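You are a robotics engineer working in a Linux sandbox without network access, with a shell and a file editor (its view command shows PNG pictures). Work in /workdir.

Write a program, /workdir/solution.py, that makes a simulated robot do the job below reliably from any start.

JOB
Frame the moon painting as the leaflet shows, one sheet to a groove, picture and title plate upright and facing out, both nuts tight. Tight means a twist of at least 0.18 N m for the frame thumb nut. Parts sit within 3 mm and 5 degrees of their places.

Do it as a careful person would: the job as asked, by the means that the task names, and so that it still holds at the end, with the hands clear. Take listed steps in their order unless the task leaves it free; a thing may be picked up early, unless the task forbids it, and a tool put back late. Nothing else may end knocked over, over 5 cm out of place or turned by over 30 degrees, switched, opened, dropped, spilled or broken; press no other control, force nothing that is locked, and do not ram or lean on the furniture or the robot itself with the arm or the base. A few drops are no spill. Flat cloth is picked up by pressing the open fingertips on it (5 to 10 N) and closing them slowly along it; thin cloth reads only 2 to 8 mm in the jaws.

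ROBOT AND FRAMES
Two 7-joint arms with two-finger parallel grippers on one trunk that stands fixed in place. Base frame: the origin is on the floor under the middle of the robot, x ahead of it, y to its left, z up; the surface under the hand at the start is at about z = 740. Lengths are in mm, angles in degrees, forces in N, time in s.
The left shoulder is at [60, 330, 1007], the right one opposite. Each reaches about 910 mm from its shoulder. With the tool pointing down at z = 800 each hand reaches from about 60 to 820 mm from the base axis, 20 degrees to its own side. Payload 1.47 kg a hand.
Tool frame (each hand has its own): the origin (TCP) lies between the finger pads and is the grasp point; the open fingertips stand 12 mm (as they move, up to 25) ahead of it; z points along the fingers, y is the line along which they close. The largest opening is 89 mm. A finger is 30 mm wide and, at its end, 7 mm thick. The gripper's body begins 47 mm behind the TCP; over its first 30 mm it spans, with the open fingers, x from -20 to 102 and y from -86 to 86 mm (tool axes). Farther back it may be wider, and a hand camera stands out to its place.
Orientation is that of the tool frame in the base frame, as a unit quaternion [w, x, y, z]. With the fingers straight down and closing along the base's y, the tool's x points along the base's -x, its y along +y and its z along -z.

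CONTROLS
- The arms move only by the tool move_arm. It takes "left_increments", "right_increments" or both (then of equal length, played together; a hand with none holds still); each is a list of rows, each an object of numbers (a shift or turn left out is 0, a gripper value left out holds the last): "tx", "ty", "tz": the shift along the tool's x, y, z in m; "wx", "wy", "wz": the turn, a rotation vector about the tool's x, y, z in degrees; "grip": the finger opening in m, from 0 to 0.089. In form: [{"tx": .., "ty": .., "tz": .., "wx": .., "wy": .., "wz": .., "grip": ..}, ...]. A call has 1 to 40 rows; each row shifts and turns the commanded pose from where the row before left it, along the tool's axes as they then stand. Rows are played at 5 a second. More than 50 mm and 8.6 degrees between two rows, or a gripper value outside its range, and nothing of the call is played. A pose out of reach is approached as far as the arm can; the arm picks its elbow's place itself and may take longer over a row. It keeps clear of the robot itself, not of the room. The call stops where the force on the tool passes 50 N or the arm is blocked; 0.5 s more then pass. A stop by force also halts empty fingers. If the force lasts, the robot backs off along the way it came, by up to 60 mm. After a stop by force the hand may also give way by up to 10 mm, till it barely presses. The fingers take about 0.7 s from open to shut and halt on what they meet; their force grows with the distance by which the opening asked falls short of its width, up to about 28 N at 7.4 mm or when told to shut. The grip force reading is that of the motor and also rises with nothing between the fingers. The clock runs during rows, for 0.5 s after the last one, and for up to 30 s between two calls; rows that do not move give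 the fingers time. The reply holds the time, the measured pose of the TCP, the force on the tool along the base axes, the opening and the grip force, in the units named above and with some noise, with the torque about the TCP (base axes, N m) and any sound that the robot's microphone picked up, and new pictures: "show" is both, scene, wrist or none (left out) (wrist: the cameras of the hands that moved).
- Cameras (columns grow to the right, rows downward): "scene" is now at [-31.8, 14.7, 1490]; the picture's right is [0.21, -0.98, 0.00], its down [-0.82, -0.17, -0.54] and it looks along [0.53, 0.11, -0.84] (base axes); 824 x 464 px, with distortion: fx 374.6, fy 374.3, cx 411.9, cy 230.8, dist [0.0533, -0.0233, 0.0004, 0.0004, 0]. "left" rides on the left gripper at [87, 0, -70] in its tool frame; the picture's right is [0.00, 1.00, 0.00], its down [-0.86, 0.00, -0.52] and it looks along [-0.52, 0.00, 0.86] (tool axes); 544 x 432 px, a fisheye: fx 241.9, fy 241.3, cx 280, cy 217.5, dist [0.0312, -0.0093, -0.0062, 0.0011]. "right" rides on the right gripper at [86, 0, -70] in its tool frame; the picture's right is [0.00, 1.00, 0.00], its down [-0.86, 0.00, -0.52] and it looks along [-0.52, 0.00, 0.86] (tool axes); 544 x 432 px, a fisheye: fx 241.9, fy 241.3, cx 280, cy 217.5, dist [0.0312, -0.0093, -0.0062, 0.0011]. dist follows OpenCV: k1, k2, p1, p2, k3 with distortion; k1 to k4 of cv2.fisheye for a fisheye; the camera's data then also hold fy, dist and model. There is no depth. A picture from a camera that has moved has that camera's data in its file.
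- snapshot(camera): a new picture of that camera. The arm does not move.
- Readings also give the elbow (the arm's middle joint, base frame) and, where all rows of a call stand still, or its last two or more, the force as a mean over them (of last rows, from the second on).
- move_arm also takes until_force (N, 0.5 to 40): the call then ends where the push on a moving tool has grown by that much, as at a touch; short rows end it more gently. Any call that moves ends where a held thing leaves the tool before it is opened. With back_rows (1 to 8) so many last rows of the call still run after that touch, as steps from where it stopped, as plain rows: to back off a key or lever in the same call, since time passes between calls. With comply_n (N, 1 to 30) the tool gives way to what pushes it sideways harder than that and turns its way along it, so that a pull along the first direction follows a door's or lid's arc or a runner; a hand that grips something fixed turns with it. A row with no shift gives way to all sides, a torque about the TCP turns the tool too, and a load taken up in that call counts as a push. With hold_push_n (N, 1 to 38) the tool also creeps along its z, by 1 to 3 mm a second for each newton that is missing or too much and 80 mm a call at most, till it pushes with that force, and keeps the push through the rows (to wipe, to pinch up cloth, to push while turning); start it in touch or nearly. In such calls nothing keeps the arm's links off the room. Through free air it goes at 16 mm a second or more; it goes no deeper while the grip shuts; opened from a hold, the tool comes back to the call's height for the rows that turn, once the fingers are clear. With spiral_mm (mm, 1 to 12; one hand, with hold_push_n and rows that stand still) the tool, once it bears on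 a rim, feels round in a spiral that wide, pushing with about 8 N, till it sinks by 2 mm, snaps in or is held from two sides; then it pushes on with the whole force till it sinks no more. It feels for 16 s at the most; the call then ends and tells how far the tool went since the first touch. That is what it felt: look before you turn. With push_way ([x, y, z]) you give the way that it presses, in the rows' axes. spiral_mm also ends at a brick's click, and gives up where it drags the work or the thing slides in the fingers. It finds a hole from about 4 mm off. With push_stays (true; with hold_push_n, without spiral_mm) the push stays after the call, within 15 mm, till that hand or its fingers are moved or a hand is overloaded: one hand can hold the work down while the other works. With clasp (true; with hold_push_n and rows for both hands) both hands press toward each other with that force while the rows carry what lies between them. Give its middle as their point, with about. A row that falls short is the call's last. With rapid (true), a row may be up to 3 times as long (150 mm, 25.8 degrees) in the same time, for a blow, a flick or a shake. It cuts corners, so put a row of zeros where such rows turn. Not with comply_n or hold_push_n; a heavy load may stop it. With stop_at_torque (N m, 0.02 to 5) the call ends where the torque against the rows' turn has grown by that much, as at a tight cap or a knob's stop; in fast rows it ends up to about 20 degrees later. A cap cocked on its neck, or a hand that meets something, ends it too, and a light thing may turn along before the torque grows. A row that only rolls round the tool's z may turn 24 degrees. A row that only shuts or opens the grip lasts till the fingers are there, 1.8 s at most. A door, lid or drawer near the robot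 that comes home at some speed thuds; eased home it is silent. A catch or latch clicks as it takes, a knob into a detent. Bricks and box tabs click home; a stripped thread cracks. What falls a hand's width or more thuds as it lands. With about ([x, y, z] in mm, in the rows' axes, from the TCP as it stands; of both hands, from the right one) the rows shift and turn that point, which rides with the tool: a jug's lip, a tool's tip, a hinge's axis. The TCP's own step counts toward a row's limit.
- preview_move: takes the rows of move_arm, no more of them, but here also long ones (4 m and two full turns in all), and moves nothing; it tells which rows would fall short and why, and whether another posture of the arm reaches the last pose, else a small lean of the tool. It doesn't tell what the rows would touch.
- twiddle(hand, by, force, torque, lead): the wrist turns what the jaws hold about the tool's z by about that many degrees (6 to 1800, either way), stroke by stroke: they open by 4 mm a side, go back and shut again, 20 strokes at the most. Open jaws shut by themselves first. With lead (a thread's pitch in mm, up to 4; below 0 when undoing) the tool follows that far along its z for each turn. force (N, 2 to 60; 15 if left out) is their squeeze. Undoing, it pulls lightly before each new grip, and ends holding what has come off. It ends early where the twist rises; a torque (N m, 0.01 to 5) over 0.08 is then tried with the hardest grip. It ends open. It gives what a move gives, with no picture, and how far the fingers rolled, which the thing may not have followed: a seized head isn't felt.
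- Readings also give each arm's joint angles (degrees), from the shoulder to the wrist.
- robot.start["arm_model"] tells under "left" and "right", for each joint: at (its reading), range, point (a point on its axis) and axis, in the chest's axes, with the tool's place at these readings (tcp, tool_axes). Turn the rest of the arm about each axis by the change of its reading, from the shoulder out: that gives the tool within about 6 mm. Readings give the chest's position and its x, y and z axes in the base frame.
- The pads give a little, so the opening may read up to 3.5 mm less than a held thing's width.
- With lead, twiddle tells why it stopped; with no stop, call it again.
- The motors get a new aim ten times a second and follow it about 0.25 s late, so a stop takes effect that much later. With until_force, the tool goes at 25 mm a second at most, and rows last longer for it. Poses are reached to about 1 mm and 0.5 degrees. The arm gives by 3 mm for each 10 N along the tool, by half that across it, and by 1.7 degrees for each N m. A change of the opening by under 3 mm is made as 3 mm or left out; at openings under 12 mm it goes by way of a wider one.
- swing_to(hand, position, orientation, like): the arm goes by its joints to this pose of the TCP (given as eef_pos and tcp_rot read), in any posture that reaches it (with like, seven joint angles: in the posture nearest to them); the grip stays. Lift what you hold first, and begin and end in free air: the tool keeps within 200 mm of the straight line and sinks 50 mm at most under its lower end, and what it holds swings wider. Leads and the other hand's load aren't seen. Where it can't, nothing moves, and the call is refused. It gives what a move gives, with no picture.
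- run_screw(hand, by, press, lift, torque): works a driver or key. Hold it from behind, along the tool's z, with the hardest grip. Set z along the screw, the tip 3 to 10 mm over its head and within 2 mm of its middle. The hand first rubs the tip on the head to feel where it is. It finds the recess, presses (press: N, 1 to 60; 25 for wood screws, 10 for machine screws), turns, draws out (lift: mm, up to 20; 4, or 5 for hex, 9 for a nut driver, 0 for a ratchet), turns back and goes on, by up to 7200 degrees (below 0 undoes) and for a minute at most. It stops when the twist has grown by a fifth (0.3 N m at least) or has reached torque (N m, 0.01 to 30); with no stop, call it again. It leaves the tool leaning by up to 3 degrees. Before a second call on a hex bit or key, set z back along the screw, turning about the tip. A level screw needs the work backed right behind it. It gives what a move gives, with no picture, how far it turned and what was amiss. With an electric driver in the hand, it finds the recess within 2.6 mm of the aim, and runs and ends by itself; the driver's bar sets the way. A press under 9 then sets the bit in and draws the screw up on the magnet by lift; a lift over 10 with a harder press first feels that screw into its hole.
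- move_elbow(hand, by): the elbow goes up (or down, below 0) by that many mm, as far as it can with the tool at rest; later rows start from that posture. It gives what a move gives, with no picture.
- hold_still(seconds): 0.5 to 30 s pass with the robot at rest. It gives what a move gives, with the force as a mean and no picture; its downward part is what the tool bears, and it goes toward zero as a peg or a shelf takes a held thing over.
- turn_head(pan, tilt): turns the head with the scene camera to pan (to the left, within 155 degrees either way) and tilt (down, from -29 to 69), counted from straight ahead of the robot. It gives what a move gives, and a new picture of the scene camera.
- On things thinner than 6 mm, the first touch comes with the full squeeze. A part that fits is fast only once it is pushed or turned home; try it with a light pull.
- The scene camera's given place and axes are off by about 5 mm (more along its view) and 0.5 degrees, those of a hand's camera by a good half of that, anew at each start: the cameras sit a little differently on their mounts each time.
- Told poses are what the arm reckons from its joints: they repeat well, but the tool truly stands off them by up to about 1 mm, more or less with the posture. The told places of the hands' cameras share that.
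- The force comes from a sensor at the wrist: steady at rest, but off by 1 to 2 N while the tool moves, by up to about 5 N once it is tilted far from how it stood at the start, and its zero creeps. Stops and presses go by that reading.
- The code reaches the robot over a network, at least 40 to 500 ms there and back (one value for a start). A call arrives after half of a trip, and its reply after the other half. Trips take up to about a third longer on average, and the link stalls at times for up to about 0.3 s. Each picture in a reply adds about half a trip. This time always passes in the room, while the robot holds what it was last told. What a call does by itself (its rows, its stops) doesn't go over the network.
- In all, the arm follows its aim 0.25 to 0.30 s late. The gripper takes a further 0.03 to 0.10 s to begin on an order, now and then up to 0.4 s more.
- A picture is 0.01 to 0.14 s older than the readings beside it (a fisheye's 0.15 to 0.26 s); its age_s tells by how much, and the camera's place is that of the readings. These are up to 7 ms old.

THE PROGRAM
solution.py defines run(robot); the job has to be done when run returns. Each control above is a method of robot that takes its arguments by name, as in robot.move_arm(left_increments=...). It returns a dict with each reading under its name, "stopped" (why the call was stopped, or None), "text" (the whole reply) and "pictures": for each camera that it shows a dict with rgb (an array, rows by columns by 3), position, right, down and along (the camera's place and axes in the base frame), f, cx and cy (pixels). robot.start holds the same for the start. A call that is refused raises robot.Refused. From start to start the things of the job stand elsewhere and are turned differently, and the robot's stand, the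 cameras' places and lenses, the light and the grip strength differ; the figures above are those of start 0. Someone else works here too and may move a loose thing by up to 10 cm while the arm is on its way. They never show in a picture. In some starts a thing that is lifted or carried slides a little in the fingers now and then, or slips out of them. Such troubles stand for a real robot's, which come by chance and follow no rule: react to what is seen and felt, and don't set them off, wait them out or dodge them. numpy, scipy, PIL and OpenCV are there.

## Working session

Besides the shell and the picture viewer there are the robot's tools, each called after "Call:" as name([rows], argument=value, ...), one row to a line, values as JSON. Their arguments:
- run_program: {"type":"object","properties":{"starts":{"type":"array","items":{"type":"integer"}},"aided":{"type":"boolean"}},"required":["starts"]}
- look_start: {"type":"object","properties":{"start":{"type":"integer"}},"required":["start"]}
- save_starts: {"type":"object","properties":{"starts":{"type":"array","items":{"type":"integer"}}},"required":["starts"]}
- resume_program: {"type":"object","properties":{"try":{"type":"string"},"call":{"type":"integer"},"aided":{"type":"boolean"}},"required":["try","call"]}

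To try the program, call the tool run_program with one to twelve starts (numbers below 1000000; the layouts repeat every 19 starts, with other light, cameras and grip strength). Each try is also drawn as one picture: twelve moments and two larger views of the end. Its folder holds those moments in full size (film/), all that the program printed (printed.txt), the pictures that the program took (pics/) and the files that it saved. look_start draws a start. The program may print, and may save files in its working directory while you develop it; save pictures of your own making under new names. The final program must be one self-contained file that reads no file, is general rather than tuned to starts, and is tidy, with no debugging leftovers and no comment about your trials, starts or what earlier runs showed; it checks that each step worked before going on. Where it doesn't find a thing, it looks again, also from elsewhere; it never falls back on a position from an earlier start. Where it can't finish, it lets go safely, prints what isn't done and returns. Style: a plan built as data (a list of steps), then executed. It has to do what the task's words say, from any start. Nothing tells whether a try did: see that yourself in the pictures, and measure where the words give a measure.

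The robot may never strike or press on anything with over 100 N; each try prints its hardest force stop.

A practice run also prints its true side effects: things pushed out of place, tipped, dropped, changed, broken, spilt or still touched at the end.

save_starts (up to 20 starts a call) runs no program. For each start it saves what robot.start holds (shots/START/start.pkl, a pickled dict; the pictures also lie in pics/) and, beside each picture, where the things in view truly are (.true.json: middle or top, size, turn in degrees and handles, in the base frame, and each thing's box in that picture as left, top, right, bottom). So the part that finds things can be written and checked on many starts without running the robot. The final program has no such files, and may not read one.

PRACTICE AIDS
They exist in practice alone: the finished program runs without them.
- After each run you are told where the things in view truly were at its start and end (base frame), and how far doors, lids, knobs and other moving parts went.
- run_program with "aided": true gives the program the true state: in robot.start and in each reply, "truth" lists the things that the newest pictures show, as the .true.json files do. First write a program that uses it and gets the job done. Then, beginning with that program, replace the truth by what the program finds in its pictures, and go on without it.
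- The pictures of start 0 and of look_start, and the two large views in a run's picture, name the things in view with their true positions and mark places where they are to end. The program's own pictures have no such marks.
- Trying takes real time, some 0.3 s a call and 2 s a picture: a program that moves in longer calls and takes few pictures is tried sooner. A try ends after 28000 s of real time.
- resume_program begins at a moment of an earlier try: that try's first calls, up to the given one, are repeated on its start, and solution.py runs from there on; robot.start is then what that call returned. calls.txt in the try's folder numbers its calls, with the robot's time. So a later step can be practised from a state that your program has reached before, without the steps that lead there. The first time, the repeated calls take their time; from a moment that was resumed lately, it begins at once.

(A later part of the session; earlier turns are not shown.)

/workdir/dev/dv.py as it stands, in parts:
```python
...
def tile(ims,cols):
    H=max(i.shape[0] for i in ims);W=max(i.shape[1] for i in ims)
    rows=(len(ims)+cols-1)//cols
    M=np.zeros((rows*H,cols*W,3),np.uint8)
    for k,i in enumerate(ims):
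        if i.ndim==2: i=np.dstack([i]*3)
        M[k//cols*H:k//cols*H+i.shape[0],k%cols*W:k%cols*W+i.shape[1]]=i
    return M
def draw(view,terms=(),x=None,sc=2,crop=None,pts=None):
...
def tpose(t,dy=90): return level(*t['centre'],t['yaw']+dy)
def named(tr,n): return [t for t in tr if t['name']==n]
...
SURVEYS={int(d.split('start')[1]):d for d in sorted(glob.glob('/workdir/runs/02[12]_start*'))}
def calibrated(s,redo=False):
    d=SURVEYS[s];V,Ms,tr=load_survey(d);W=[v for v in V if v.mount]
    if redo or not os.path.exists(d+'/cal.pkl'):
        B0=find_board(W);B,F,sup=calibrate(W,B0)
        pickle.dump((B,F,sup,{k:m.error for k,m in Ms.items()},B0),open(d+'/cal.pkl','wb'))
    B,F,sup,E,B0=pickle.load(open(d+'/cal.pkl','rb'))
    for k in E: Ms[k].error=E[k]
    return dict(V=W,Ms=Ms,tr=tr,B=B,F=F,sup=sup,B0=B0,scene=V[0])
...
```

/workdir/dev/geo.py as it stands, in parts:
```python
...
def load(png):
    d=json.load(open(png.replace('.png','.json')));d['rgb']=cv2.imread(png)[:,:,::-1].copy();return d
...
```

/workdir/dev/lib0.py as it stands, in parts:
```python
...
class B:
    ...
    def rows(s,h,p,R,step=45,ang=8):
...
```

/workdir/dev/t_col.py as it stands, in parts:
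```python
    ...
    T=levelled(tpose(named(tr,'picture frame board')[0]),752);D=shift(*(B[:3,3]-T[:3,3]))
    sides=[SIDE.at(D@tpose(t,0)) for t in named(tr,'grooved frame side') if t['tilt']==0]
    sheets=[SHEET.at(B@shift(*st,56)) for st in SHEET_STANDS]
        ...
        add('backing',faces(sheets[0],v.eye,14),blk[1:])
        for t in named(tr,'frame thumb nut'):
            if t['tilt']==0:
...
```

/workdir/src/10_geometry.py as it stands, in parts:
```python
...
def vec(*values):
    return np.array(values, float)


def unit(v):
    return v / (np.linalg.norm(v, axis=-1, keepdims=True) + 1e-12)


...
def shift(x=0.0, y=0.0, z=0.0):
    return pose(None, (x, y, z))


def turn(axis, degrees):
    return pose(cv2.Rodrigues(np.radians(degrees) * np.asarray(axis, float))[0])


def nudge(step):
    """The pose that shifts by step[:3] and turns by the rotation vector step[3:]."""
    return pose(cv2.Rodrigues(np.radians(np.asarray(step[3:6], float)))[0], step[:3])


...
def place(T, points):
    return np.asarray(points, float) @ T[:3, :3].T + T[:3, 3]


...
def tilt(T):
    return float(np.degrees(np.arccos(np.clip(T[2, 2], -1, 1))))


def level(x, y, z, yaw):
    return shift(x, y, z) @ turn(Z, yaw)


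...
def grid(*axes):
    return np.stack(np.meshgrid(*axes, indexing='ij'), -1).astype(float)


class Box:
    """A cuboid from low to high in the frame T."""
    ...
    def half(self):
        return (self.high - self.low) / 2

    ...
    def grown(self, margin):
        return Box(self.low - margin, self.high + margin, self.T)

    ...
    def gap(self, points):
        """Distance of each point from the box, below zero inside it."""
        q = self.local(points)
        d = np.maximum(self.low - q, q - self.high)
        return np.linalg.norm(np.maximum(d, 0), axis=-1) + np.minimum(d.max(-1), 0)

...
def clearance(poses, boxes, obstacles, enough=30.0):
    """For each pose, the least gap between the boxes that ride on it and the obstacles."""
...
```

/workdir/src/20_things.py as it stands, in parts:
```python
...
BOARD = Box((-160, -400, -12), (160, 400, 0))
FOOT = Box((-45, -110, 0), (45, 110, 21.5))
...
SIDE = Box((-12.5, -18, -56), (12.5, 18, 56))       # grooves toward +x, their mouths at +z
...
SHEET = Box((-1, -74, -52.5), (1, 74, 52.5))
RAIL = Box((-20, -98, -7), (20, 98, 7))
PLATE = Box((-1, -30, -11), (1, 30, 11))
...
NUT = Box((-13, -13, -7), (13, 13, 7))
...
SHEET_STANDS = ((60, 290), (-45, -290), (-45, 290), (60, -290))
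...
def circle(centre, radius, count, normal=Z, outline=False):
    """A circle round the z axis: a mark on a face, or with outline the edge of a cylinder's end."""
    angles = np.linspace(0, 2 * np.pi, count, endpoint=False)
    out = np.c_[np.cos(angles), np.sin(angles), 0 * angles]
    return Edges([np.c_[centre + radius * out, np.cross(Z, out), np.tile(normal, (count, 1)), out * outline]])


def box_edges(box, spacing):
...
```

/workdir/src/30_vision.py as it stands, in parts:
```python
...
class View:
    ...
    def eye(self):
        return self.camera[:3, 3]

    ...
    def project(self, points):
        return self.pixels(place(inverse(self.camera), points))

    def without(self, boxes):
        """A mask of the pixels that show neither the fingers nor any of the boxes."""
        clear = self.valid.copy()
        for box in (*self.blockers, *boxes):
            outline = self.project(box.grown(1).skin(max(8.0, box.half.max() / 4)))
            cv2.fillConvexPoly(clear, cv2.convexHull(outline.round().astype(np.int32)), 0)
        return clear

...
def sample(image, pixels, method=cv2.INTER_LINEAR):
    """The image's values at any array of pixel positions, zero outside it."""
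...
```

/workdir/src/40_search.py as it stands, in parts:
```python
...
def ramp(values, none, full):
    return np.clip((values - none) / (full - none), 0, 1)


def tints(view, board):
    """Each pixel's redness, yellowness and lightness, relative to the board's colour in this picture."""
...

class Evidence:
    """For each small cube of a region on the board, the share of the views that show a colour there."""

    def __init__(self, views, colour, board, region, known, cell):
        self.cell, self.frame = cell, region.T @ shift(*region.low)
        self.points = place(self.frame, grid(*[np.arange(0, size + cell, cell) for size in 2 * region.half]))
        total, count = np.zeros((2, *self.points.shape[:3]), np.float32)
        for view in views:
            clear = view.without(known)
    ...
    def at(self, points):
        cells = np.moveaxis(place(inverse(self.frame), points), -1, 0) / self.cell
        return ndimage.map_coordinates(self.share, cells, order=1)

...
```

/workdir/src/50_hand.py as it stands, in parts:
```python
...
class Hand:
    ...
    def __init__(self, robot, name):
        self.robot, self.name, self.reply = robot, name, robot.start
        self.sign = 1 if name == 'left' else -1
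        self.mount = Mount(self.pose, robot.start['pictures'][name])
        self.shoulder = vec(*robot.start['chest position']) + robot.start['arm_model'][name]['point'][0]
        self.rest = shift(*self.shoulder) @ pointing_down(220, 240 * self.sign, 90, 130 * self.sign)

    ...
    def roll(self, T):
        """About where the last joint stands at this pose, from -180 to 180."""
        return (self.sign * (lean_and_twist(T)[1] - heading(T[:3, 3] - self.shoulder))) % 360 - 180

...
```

```bash
cd /workdir && python3 - <<'E'
import re
s=open('src/40_search.py').read()
s=s[:s.index('class Evidence')]
s+='''class Search:
    """Where a colour shows in a set of views, leaving out the things that are known."""

    def __init__(self, views, colour, board, known):
        self.views, self.board, self.maps = views, board, []
        for view in views:
            clear = view.without(known)
            self.maps.append(np.dstack([colour(*tints(view, board)) * clear, clear]).astype(np.float32))

    def share(self, points):
        """For each point, the share of the views that show the colour there."""
        total = sum(sample(image, view.project(points)) for view, image in zip(self.views, self.maps))
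        return total[..., 0] / (total[..., 1] + 0.3)

    def contrast(self, edges, poses, depth):
        """For each pose of a shape, how much more of the colour lies just inside its outline than outside."""
        points, _, first, second = np.split(edges.rows, 4, axis=1)
        out = depth * unit(first + second)
        turns, centres = poses[:, :3, :3], poses[:, :3, 3]
        probes = np.float32(np.stack([points - out, points + out])[:, None] @ turns.transpose(0, 2, 1) + centres[:, None])
        total, count = np.zeros((2, len(poses)))
        for view, image in zip(self.views, self.maps):
            eyes = ((view.eye - centres)[:, None] @ turns)[:, 0]
            a, b = (eyes @ normal.T > (normal * points).sum(1) for normal in (first, second))
            i, j = np.nonzero(a != b)
            inside, outside = sample(image, view.project(probes[:, i, j]))
            weight = inside[:, 1] * (200 / np.linalg.norm(eyes, axis=1))[i]
            total += np.bincount(i, weight * (inside[:, 0] - outside[:, 0] - 0.3 * (1 - outside[:, 1])), len(poses))
            count += np.bincount(i, weight, len(poses))
        return total / (count + 0.25 * len(points))

    def best_poses(self, box, edges, region, count):
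        """Poses of a shape near the places in the region that are fullest of the colour, the best first."""
        chance, size = np.random.default_rng(0), box.half.max()
        cell = min(box.half.min(), 6.0) * 0.7
        points = place(region.T, grid(*[np.arange(a, b, cell) for a, b in zip(region.low, region.high)]))
        weights = ndimage.uniform_filter(self.share(points) ** 4, 3).astype(float).clip(0)
        found = []
        while len(found) < count and weights.max() > 0.03:
            away = np.linalg.norm(points - points[np.unravel_index(weights.argmax(), weights.shape)], axis=-1)
            near = away < size + 10
            poses = np.tile(np.eye(4), (1500, 1, 1))
            poses[:, :3, 3] = chance.choice(points[near], 1500, p=weights[near] / weights[near].sum())
            poses[:, :3, :3] = Rotation.random(1500, chance).as_matrix()
            for up, resting in zip(range(3), np.split(poses[:600], 3)):
                yaws = Rotation.from_rotvec(chance.uniform(0, 6.3, (200, 1)) * Z).as_matrix()
                resting[:, :3, :3] = yaws @ np.roll(np.eye(3), 2 - up, 0)
                resting[:, 2, 3] = self.board[2, 3] + box.half[up]
            depth = min(box.half.min() * 0.6, 6.0)
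            for scale in (1.0, 0.8, 0.6, 0.45, 0.3, 0.2, 0.15):
                poses = poses[np.repeat(np.argsort(-self.contrast(edges, poses, max(depth * scale, 2.5)))[:int(3 + 22 * scale)], 16)]
                steps = chance.normal(0, scale, (len(poses), 6)) * (np.arange(len(poses)) % 16 > 0)[:, None]
                poses[:, :3, 3] += (poses[:, :3, :3] @ (steps[:, :3] * (2 + box.half / 7))[..., None])[..., 0]
                poses[:, :3, :3] = poses[:, :3, :3] @ Rotation.from_rotvec(steps[:, 3:] * 5 / (np.linalg.norm(box.half) ** 2 - box.half ** 2) ** 0.5).as_matrix()
            scores = self.contrast(edges, poses, 2.5)
            found.append((float(scores.max()), poses[scores.argmax()]))
            weights[(box.at(found[-1][1]).gap(points) < 12) | (away < 20)] = 0
        return sorted(found, key=lambda entry: -entry[0])


'''
open('src/40_search.py','w').write(s)
E
cat > dev/t_search.py <<'E'
from dv import *
import time
def report(name,found,tr,B):
    out=''
    for sc,T in found[:3]:
        ts=named(tr,name);d=[np.linalg.norm(T[:3,3]-t['centre']) for t in ts];t=ts[int(np.argmin(d))]
        out+=' | %.2f off %3.0f tilt %2.0f/%2.0f'%(sc,min(d),min(tilt(T),180-tilt(T)),t['tilt'])
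    print('   %-18s'%name,out)
NO=circle(vec(0,0,7),13,12,Z,True)+circle(vec(0,0,-7),13,12,-Z,True)
for s in (map(int,sys.argv[1:]) if sys.argv[1:] else SURVEYS):
    c=calibrated(s);V,B,F,tr=c['V'],c['B'],c['F'],c['tr']
    t0=time.time()
    known=[FOOT.at(F)]+[SHEET.at(B@shift(*st,56)).grown(3) for st in SHEET_STANDS]
    E=Search(V,walnut,B,known)
    t1=time.time()
    print(s,s%19)
    r=E.best_poses(RAIL,box_edges(RAIL,30),Box((-200,-440,0),(200,440,20),B),5)
    report('frame top rail',r,tr,B)
    E=Search(V,walnut,B,known+[RAIL.at(r[0][1])])
    report('grooved frame side',E.best_poses(SIDE,box_edges(SIDE,18),Box((-200,-440,0),(270,440,62),B),7),tr,B)
    t2=time.time()
    E=Search(V,brass,B,known+[PLATE.at(B@shift(-115,-190,15)).grown(3)])
    report('frame thumb nut',E.best_poses(NUT,NO,Box((-200,-440,-8),(200,440,16),B),5),tr,B)
    print('   time %.1f %.1f %.1f'%(t1-t0,t2-t1,time.time()-t2))
E
cd dev; export OMP_NUM_THREADS=1; (python3 t_search.py 19 20 21 23 24 25 >/tmp/a & python3 t_search.py 26 27 30 33 34 35 > /tmp/b; wait); cat /tmp/a /tmp/b
```

```text
19 0
   frame top rail      | 0.73 off   1 tilt 12/ 0 | 0.31 off 301 tilt 85/ 0 | 0.25 off 355 tilt 89/ 0
   grooved frame side  | 0.40 off   2 tilt 62/45 | 0.38 off   4 tilt 60/49 | 0.35 off  46 tilt 60/49
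   frame thumb nut     | 0.67 off   3 tilt 33/ 0 | 0.59 off   3 tilt 26/ 0 | 0.15 off  62 tilt 69/ 0
   time 0.1 2.0 0.4
20 1
   frame top rail      | 0.74 off   1 tilt  4/ 0 | 0.40 off 114 tilt 86/ 0 | 0.38 off 123 tilt 90/ 0
   grooved frame side  | 0.64 off   3 tilt  1/ 0 | 0.59 off   1 tilt  0/ 0 | 0.47 off 386 tilt 90/ 0
   frame thumb nut     | 0.74 off   3 tilt 31/ 0 | 0.74 off   3 tilt 26/ 0 | 0.69 off   4 tilt 25/ 0
   time 0.1 2.0 0.6
21 2
   frame top rail      | 0.75 off   1 tilt 16/ 0 | 0.46 off 213 tilt 87/ 0 | 0.36 off 221 tilt 71/ 0
   grooved frame side  | 0.83 off   3 tilt  0/ 0 | 0.38 off   8 tilt 45/46 | 0.35 off  62 tilt 89/46
   frame thumb nut     | 0.80 off   3 tilt 25/ 0 | 0.79 off   3 tilt 51/ 0 | 0.72 off   3 tilt 35/ 0
   time 0.1 2.0 0.6
23 4
   frame top rail      | 0.75 off   1 tilt  8/ 0 | 0.43 off 211 tilt 90/ 0 | 0.42 off 330 tilt 89/ 0
   grooved frame side  | 0.81 off   4 tilt  0/ 0 | 0.75 off   2 tilt  1/ 0 | 0.47 off 214 tilt 89/ 0
   frame thumb nut     | 0.72 off   4 tilt 21/ 0 | 0.67 off   4 tilt 52/ 0 | 0.60 off   4 tilt 48/23
   time 0.1 2.0 0.6
24 5
   frame top rail      | 0.75 off   2 tilt  8/ 0 | 0.40 off 243 tilt 88/ 0 | 0.35 off 256 tilt 89/ 0
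   grooved frame side  | 0.59 off   4 tilt  0/ 0 | 0.57 off   2 tilt  1/ 0 | 0.41 off 173 tilt 85/ 0
   frame thumb nut     | 0.60 off   4 tilt 20/ 0 | 0.60 off   4 tilt 21/ 0 | 0.46 off  12 tilt 67/73
   time 0.1 1.9 0.6
25 6
   frame top rail      | 0.78 off   3 tilt  5/ 0 | 0.44 off 243 tilt 88/ 0 | 0.37 off 225 tilt 87/ 0
   grooved frame side  | 0.77 off   2 tilt  0/ 0 | 0.70 off   2 tilt  1/ 0 | 0.35 off  59 tilt 87/ 0
   frame thumb nut     | 0.70 off   2 tilt 21/ 0 | 0.70 off   3 tilt 24/ 0 | 0.54 off   3 tilt 60/53
   time 0.1 2.0 0.5
26 7
   frame top rail      | 0.79 off   2 tilt  7/ 0 | 0.42 off 112 tilt 90/ 0 | 0.26 off 300 tilt 86/ 0
   grooved frame side  | 0.63 off   3 tilt  2/ 0 | 0.32 off  82 tilt 18/54 | 0.32 off   3 tilt 68/54
   frame thumb nut     | 0.78 off   3 tilt 32/ 0 | 0.70 off   4 tilt 21/ 0 | 0.58 off   8 tilt 42/ 0
   time 0.1 2.1 0.6
27 8
   frame top rail      | 0.77 off   3 tilt  3/ 0 | 0.39 off 220 tilt 89/ 0 | 0.28 off 288 tilt 89/ 0
   grooved frame side  | 0.61 off   2 tilt  2/ 0 | 0.45 off   3 tilt 85/84 | 0.44 off   3 tilt 89/84
   frame thumb nut     | 0.75 off   3 tilt 32/ 0 | 0.75 off   2 tilt 35/ 0 | 0.70 off   2 tilt 22/ 0
   time 0.1 2.0 0.6
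30 11
   frame top rail      | 0.63 off   4 tilt 29/ 0 | 0.45 off  17 tilt 83/ 0 | 0.41 off 227 tilt 88/ 0
   grooved frame side  | 0.81 off   2 tilt  0/ 0 | 0.62 off   2 tilt  2/ 0 | 0.41 off 234 tilt 84/ 0
   frame thumb nut     | 0.58 off   1 tilt 44/ 0 | 0.58 off   3 tilt 27/ 0 | 0.50 off   4 tilt 89/ 0
   time 0.1 2.0 0.6
33 14
   frame top rail      | 0.79 off   2 tilt 13/ 0 | 0.44 off 183 tilt 87/ 0 | 0.43 off 387 tilt 89/ 0
   grooved frame side  | 0.83 off   2 tilt  0/ 0 | 0.68 off   3 tilt  0/ 0 | 0.47 off 226 tilt 90/ 0
   frame thumb nut     | 0.75 off   2 tilt 31/ 0 | 0.71 off   3 tilt 23/ 0 | 0.69 off   4 tilt 30/ 0
   time 0.1 2.1 0.6
34 15
   frame top rail      | 0.78 off   2 tilt  7/ 0 | 0.47 off 282 tilt 89/ 0 | 0.34 off 158 tilt 89/ 0
   grooved frame side  | 0.55 off   1 tilt  1/ 0 | 0.45 off 384 tilt 87/ 0 | 0.43 off 385 tilt 88/ 0
   frame thumb nut     | 0.78 off   4 tilt 26/ 0 | 0.76 off   3 tilt 24/ 0 | 0.76 off   4 tilt 47/ 0
   time 0.1 2.0 0.6
35 16
   frame top rail      | 0.79 off   1 tilt  1/ 0 | 0.40 off 289 tilt 84/ 0 | 0.27 off 408 tilt 88/ 0
   grooved frame side  | 0.63 off   2 tilt  1/ 0 | 0.48 off 140 tilt 89/ 0 | 0.46 off 149 tilt 87/90
   frame thumb nut     | 0.66 off   3 tilt 21/ 0 | 0.64 off   4 tilt 50/26 | 0.59 off   8 tilt 53/26
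   time 0.1 1.9 0.6
```

```bash
cd /workdir && cat > dev/t_leaf.py <<'E'
from dv import *
ims=[]
for s in (19,35,27):
    c=calibrated(s);V,B,F,tr=c['V'],c['B'],c['F'],c['tr']
    L=tpose(named(tr,'picture frame leaflet')[0]);L[2,3]=740
    P=L@shift(-96.5,0,0)@turn(Y,27)
    E=box_edges(Box((0,-210,0),(2,210,297),P),8)
    ims+=[draw(v,sc=1,pts=E.rows[:,:3])[:400] for v in (c['scene'],V[5])]
cv2.imwrite('../pics/m.png',tile(ims,2))
E
cd dev; python3 t_leaf.py
```

```text
(no output)
```

View /workdir/pics/m.png

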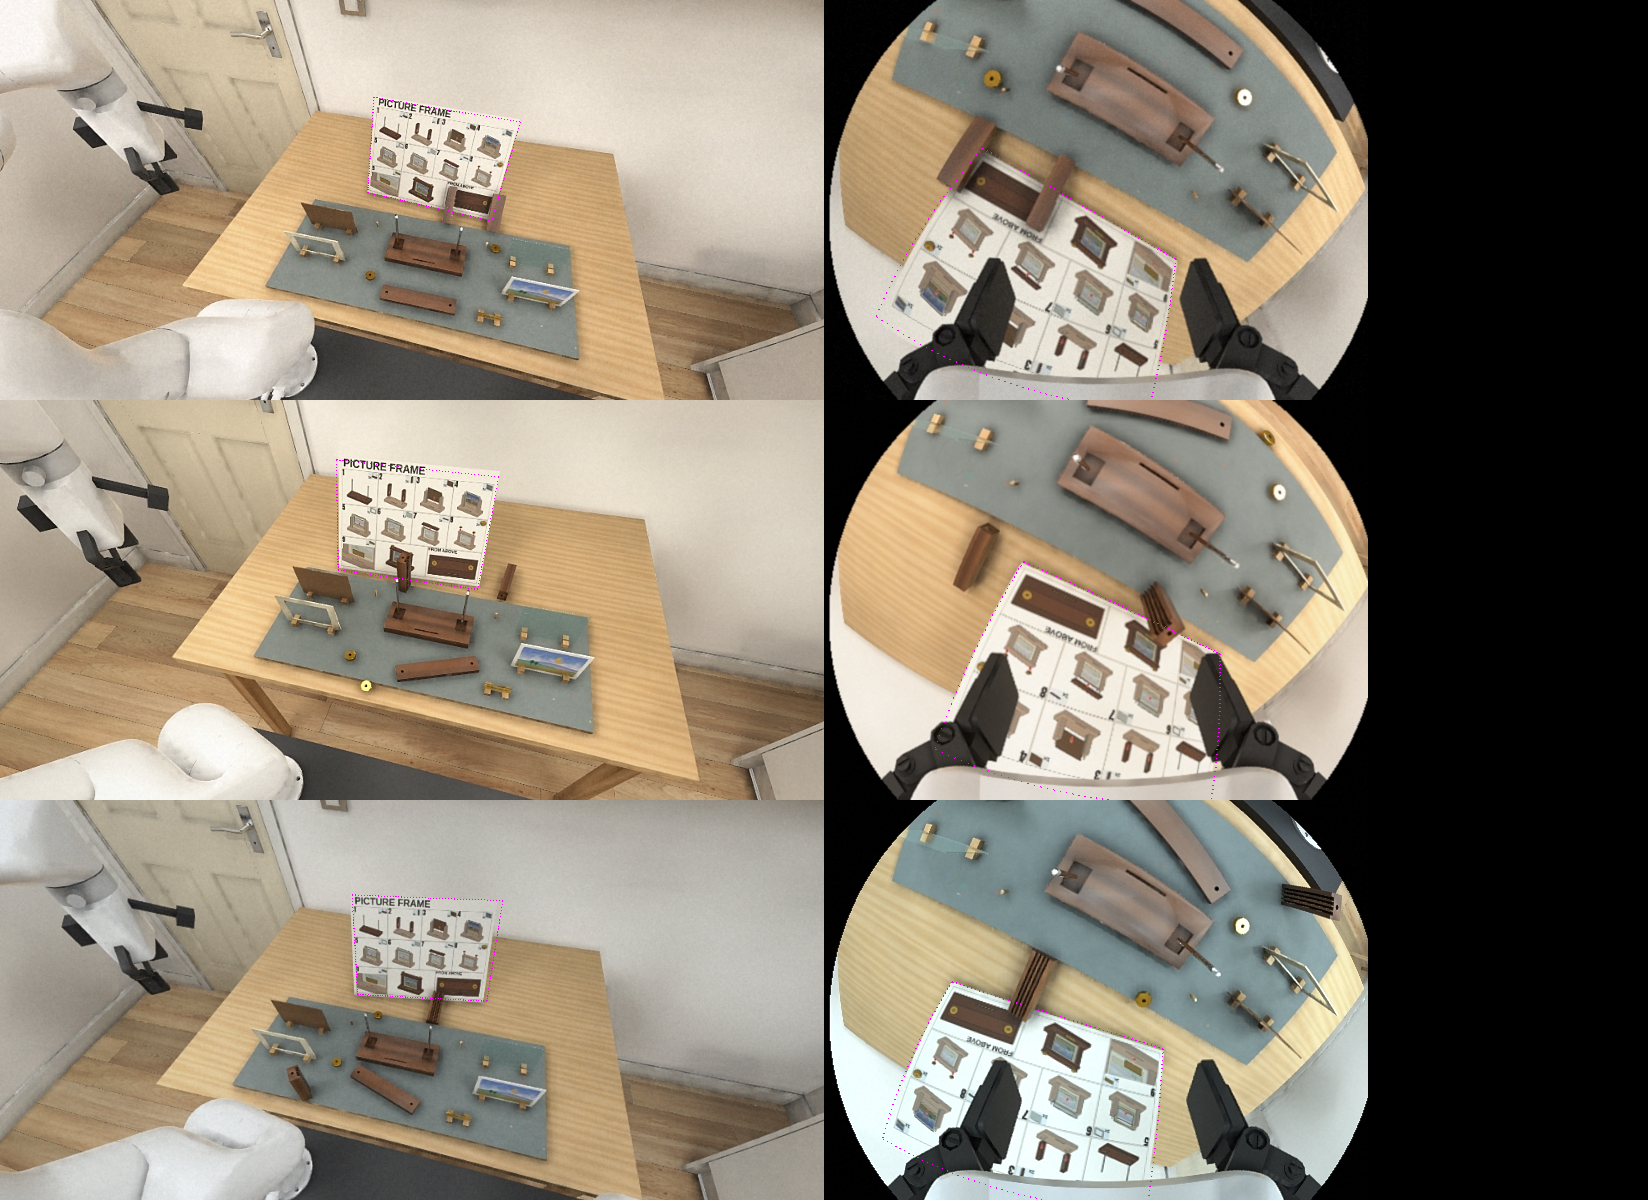

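```bash
cd /workdir && python3 - <<'E'
s=open('src/40_search.py').read()
s=s[:s.index('    def best_poses')]
s=s.replace("self.views, self.board, self.maps = views, board, []","self.views, self.board, self.known, self.maps = views, board, known, []")
s+='''    def climb(self, shape, poses, spread, depth):
        """The pose of most contrast that random steps from these lead to, with that contrast."""
        def merits(depth):
            overlap = -clearance(poses, [shape.box], self.known, 0) if self.known else 0
            return self.contrast(shape.outline, poses, depth) - ramp(overlap, 4, 20)

        for scale in (1.0, 0.8, 0.6, 0.45, 0.3, 0.2, 0.15):
            poses = poses[np.repeat(np.argsort(-merits(max(depth * scale, 2.5)))[:int(3 + 22 * scale)], 16)]
            steps = self.chance.normal(0, scale, (len(poses), 6)) * spread * (np.arange(len(poses)) % 16 > 0)[:, None]
            poses = poses @ [nudge(step) for step in steps]
        scores = merits(2.5)
        return float(scores.max()), poses[scores.argmax()]

    def best_poses(self, shape, region, count):
        """Poses of a shape near the places in the region that are fullest of the colour, the best first."""
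        half = shape.box.half
        cell, levers = 0.7 * min(half.min(), 6.0), np.sqrt(half @ half - half ** 2)
        points = place(region.T, grid(*[np.arange(a, b, cell) for a, b in zip(region.low, region.high)]))
        weights = ndimage.uniform_filter(self.share(points) ** 4, 3).astype(float).clip(0)
        for box in self.known:
            weights[weights > 0] *= box.gap(points[weights > 0]) > 5
        found = []
        while len(found) < count and weights.max() > 0.03:
            away = np.linalg.norm(points - points[np.unravel_index(weights.argmax(), weights.shape)], axis=-1)
            near = away < half.max() + 10
            poses = np.tile(np.eye(4), (1500, 1, 1))
            poses[:, :3, 3] = self.chance.choice(points[near], 1500, p=weights[near] / weights[near].sum())
            poses[:, :3, :3] = Rotation.random(1500, self.chance).as_matrix()
            for up, resting in enumerate(np.split(poses[:600], 3)):
                yaws = Rotation.from_rotvec(self.chance.uniform(0, 6.3, (200, 1)) * Z).as_matrix()
                resting[:, :3, :3] = yaws @ np.roll(np.eye(3), 2 - up, 0)
                resting[:, 2, 3] = self.board[2, 3] + half[up]
            found.append(self.climb(shape, poses, np.r_[2 + half / 7, 290 / levers], min(0.6 * half.min(), 6.0)))
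            weights[(shape.box.at(found[-1][1]).gap(points) < 12) | (away < 20)] = 0
        return sorted(found, key=lambda entry: -entry[0])


def find_leaflet(views, board):
    """The pose of the leaflet, which stands beyond the board. None if it is not seen."""
    search = Search(views, paper, board, [])
    places = grid(np.arange(170, 430, 20), np.arange(-300, 301, 30), [BOARD.low[2]], np.arange(-40, 41, 10)).reshape(-1, 4)
    score, T = search.climb(LEAFLET, board @ [level(*where) for where in places], vec(8, 12, 0, 0, 0, 4), 20)
    return (T, score) if score > 0.0 else None


'''
s=s.replace("        for view in views:\n            clear = view.without(known)","        self.chance = np.random.default_rng(0)\n        for view in views:\n            clear = view.without(known)")
open('src/40_search.py','w').write(s)
E
ls runs/012_start3/pics | head -40; ls runs/014_start3/pics runs/015_start3/pics runs/013_start3/pics runs/020_start3/pics | grep -c png; python3 - <<'E'
import pickle
for r in ('012','013','014','015','020'):
    try:
        S=pickle.load(open(f'/workdir/runs/{r}_start3/survey.pkl','rb'));print(r,list(enumerate(zip(S['tags'],[v[0][0] for v in S['views']]))))
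    except Exception as e: print(r,e)
E
```

```text
000_left.json
000_left.png
000_right.json
000_right.png
000_scene.json
000_scene.png
006_scene.json
006_scene.png
037_left.json
037_left.png
046_left.json
046_left.png
069_left.json
069_left.png
078_left.json
078_left.png
082_scene.json
082_scene.png
85
012 [(0, ('side over rod', 'l')), (1, ('side seated', 'l')), (2, ('side over rod', 'l')), (3, ('side seated', 'l'))]
013 [(0, ('pre backing board', 'l')), (1, ('held', 'l')), (2, ('over grooves', 'l')), (3, ('lowered', 'l')), (4, ('seated', 'l')), (5, ('pre moon painting', 'l')), (6, ('held', 'l')), (7, ('over grooves', 'l')), (8, ('lowered', 'l')), (9, ('seated', 'l')), (10, ('pre window mount', 'l')), (11, ('held', 'l')), (12, ('over grooves', 'l')), (13, ('lowered', 'l')), (14, ('seated', 'l')), (15, ('pre acrylic pane', 'l')), (16, ('held', 'l')), (17, ('over grooves', 'l')), (18, ('lowered', 'l')), (19, ('seated', 'l'))]
014 [(0, ('pre rail', 'l')), (1, ('held', 'l')), (2, ('over rods', 'l')), (3, ('lowered', 'l')), (4, ('seated', 'l')), (5, ('pre nut', 'l')), (6, ('held', 'l')), (7, ('over rod', 'l')), (8, ('lowered', 'l'))]
015 [(0, ('pre nut', 'l')), (1, ('held', 'l')), (2, ('over rod', 'l')), (3, ('lowered', 'l')), (4, ('tw', 'l')), (5, ('tw', 'l')), (6, ('tw', 'l'))]
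020 [(0, ('pre plate', 'l')), (1, ('held', 'l')), (2, ('over slot', 'l')), (3, ('lowered', 'l')), (4, ('seated', 'l'))]
```

```bash
cd /workdir && python3 - <<'E'
import pickle,cv2,numpy as np
exec(open('dev/dv.py').read())
ims=[]
for r,i in (('012',0),('012',2),('013',0),('013',7),('013',15),('013',17),('014',0),('014',2),('014',5),('014',7),('020',0),('020',2)):
    S=pickle.load(open(f'/workdir/runs/{r}_start3/survey.pkl','rb'));im=S['views'][i][1]['rgb'][:380,:,::-1].copy()
    cv2.putText(im,S['tags'][i],(150,15),0,0.5,(0,0,255),1);ims.append(im)
cv2.imwrite('pics/m.png',tile(ims,3))
E
```

```text
(no output)
```

View /workdir/pics/m.png

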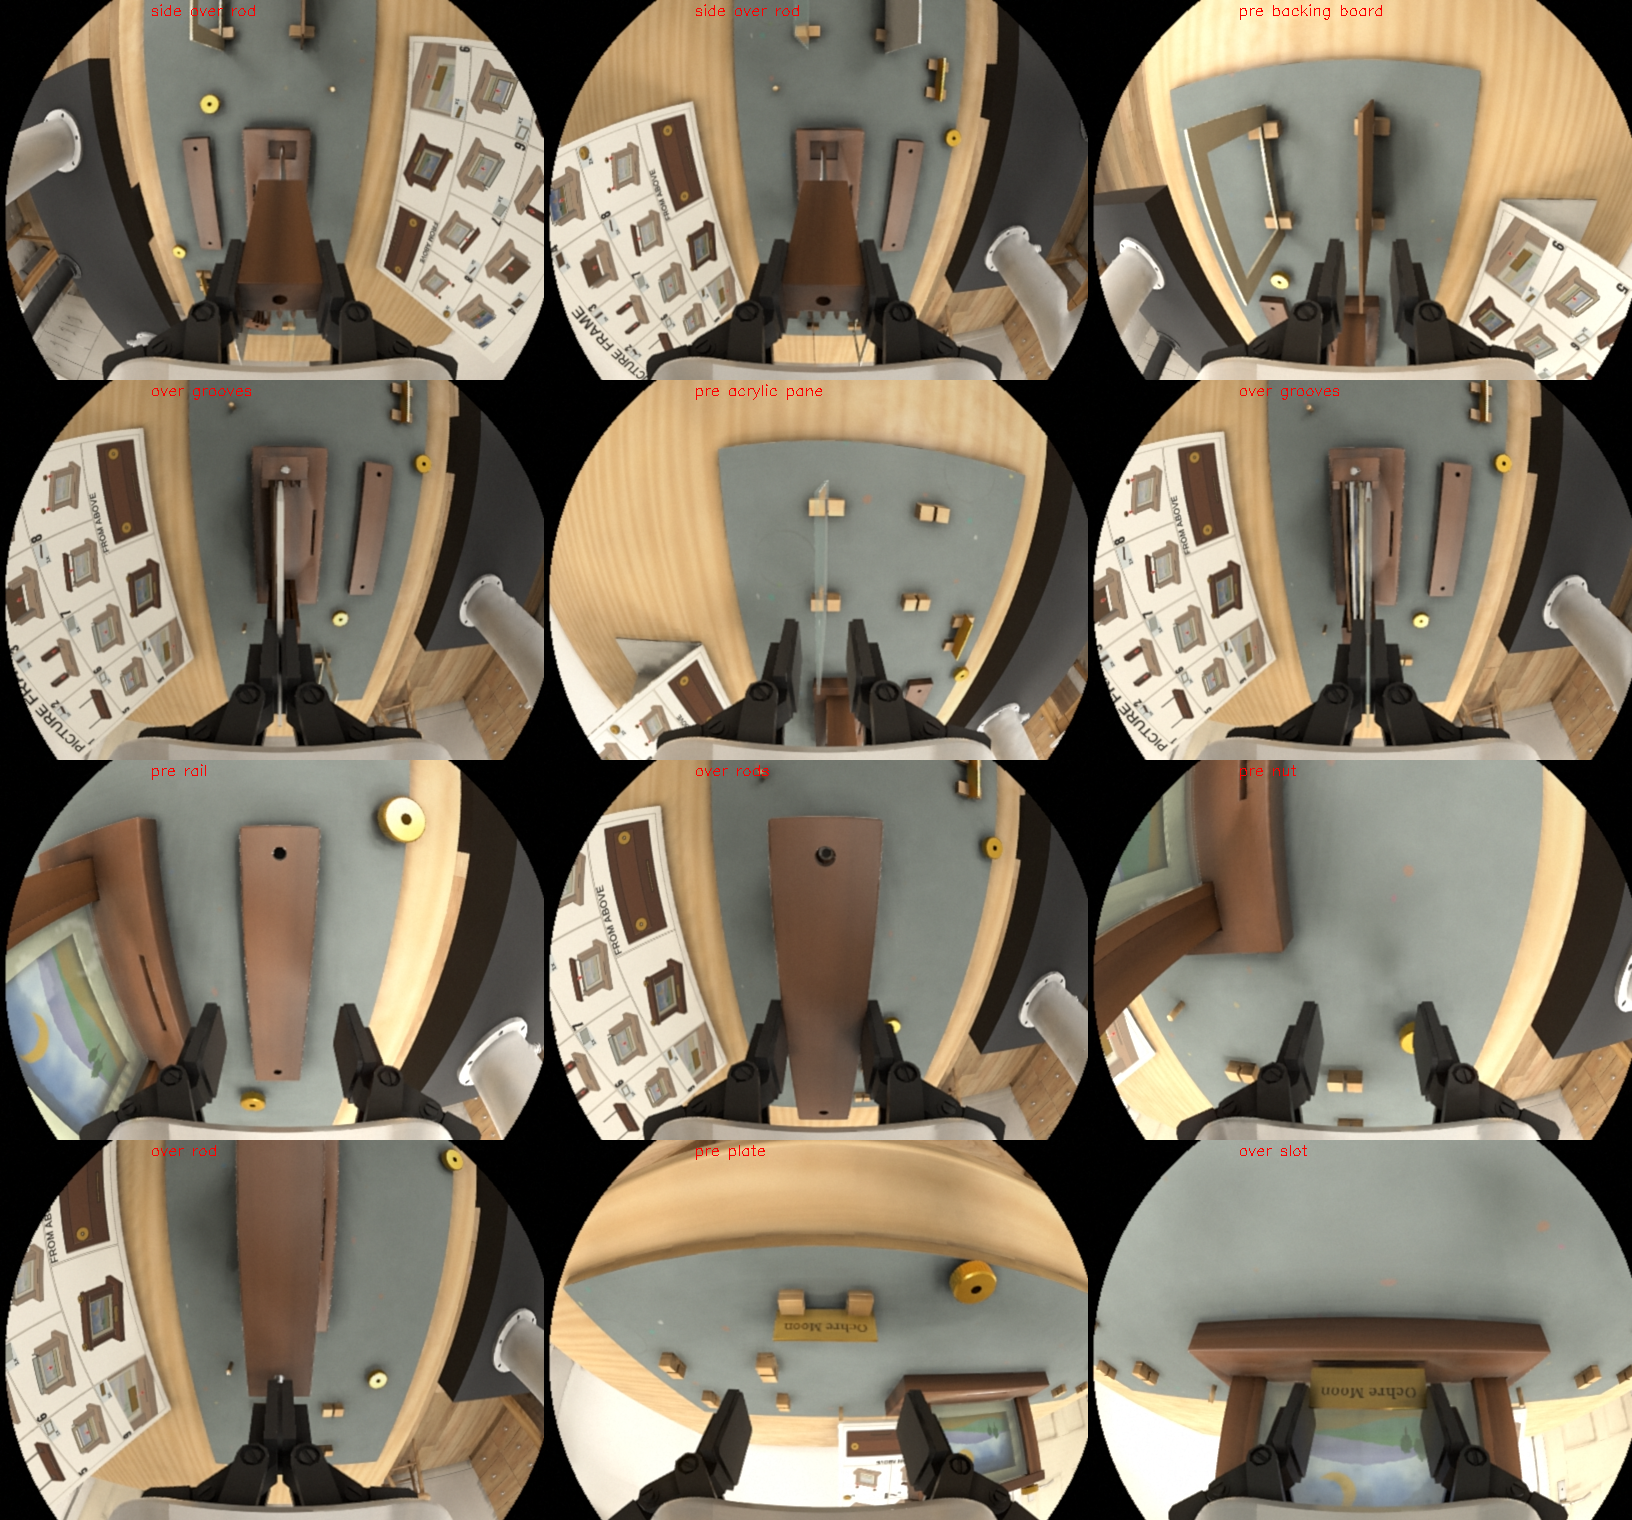

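```bash
cd /workdir && python3 - <<'E'
import pickle,cv2,numpy as np
exec(open('dev/dv.py').read())
S0=pickle.load(open('shots/0/start.pkl','rb'))
print(S0['arm_model']['left'])
ims=[]
for r,i,c in (('012',1,(200,200,360,340)),('012',3,(200,200,360,340)),('013',2,(220,40,340,145)),('013',4,(200,20,360,160)),('013',19,(200,20,360,160)),('014',4,(200,20,360,160))):
    S=pickle.load(open(f'/workdir/runs/{r}_start3/survey.pkl','rb'));im=S['views'][i][1]['rgb'][c[1]:c[3],c[0]:c[2],::-1]
    im=(255*(cv2.resize(im,(480,420),interpolation=cv2.INTER_CUBIC)/255.)**0.7).astype(np.uint8)
    cv2.putText(im,S['tags'][i],(150,15),0,0.5,(0,0,255),1);ims.append(im)
cv2.imwrite('pics/m.png',tile(ims,3))
E
```

```text
{'at': [40.21, -9.44, -12.48, 120.15, -2.23, 69.1, -151.28], 'range': [[-175.0, 175.0], [-116.0, 118.0], [-175.0, 175.0], [-3.0, 181.0], [-175.0, 175.0], [-95.0, 178.0], [-175.0, 175.0]], 'point': [[60.0, 330.0, 0.0], [60.0, 330.0, 0.0], [23.3, 361.0, 289.0], [69.2, 337.1, 297.4], [375.6, 172.9, 247.5], [375.6, 172.9, 247.5], [442.3, 136.5, 150.5]], 'axis': [[0.0, 0.0, -1.0], [0.6456, 0.7637, 0.0], [0.1253, -0.1059, -0.9865], [0.4675, 0.8833, -0.0355], [-0.8196, 0.4481, 0.357], [0.48, 0.8773, 0.0008], [-0.0002, -0.0008, 1.0]], 'slides': [False, False, False, False, False, False, False], 'tcp': [442.3, 136.6, 0.7], 'tool_axes': [[-1.0, -0.0007, -0.0002], [-0.0007, 1.0, 0.0008], [0.0002, 0.0008, -1.0]]}
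```

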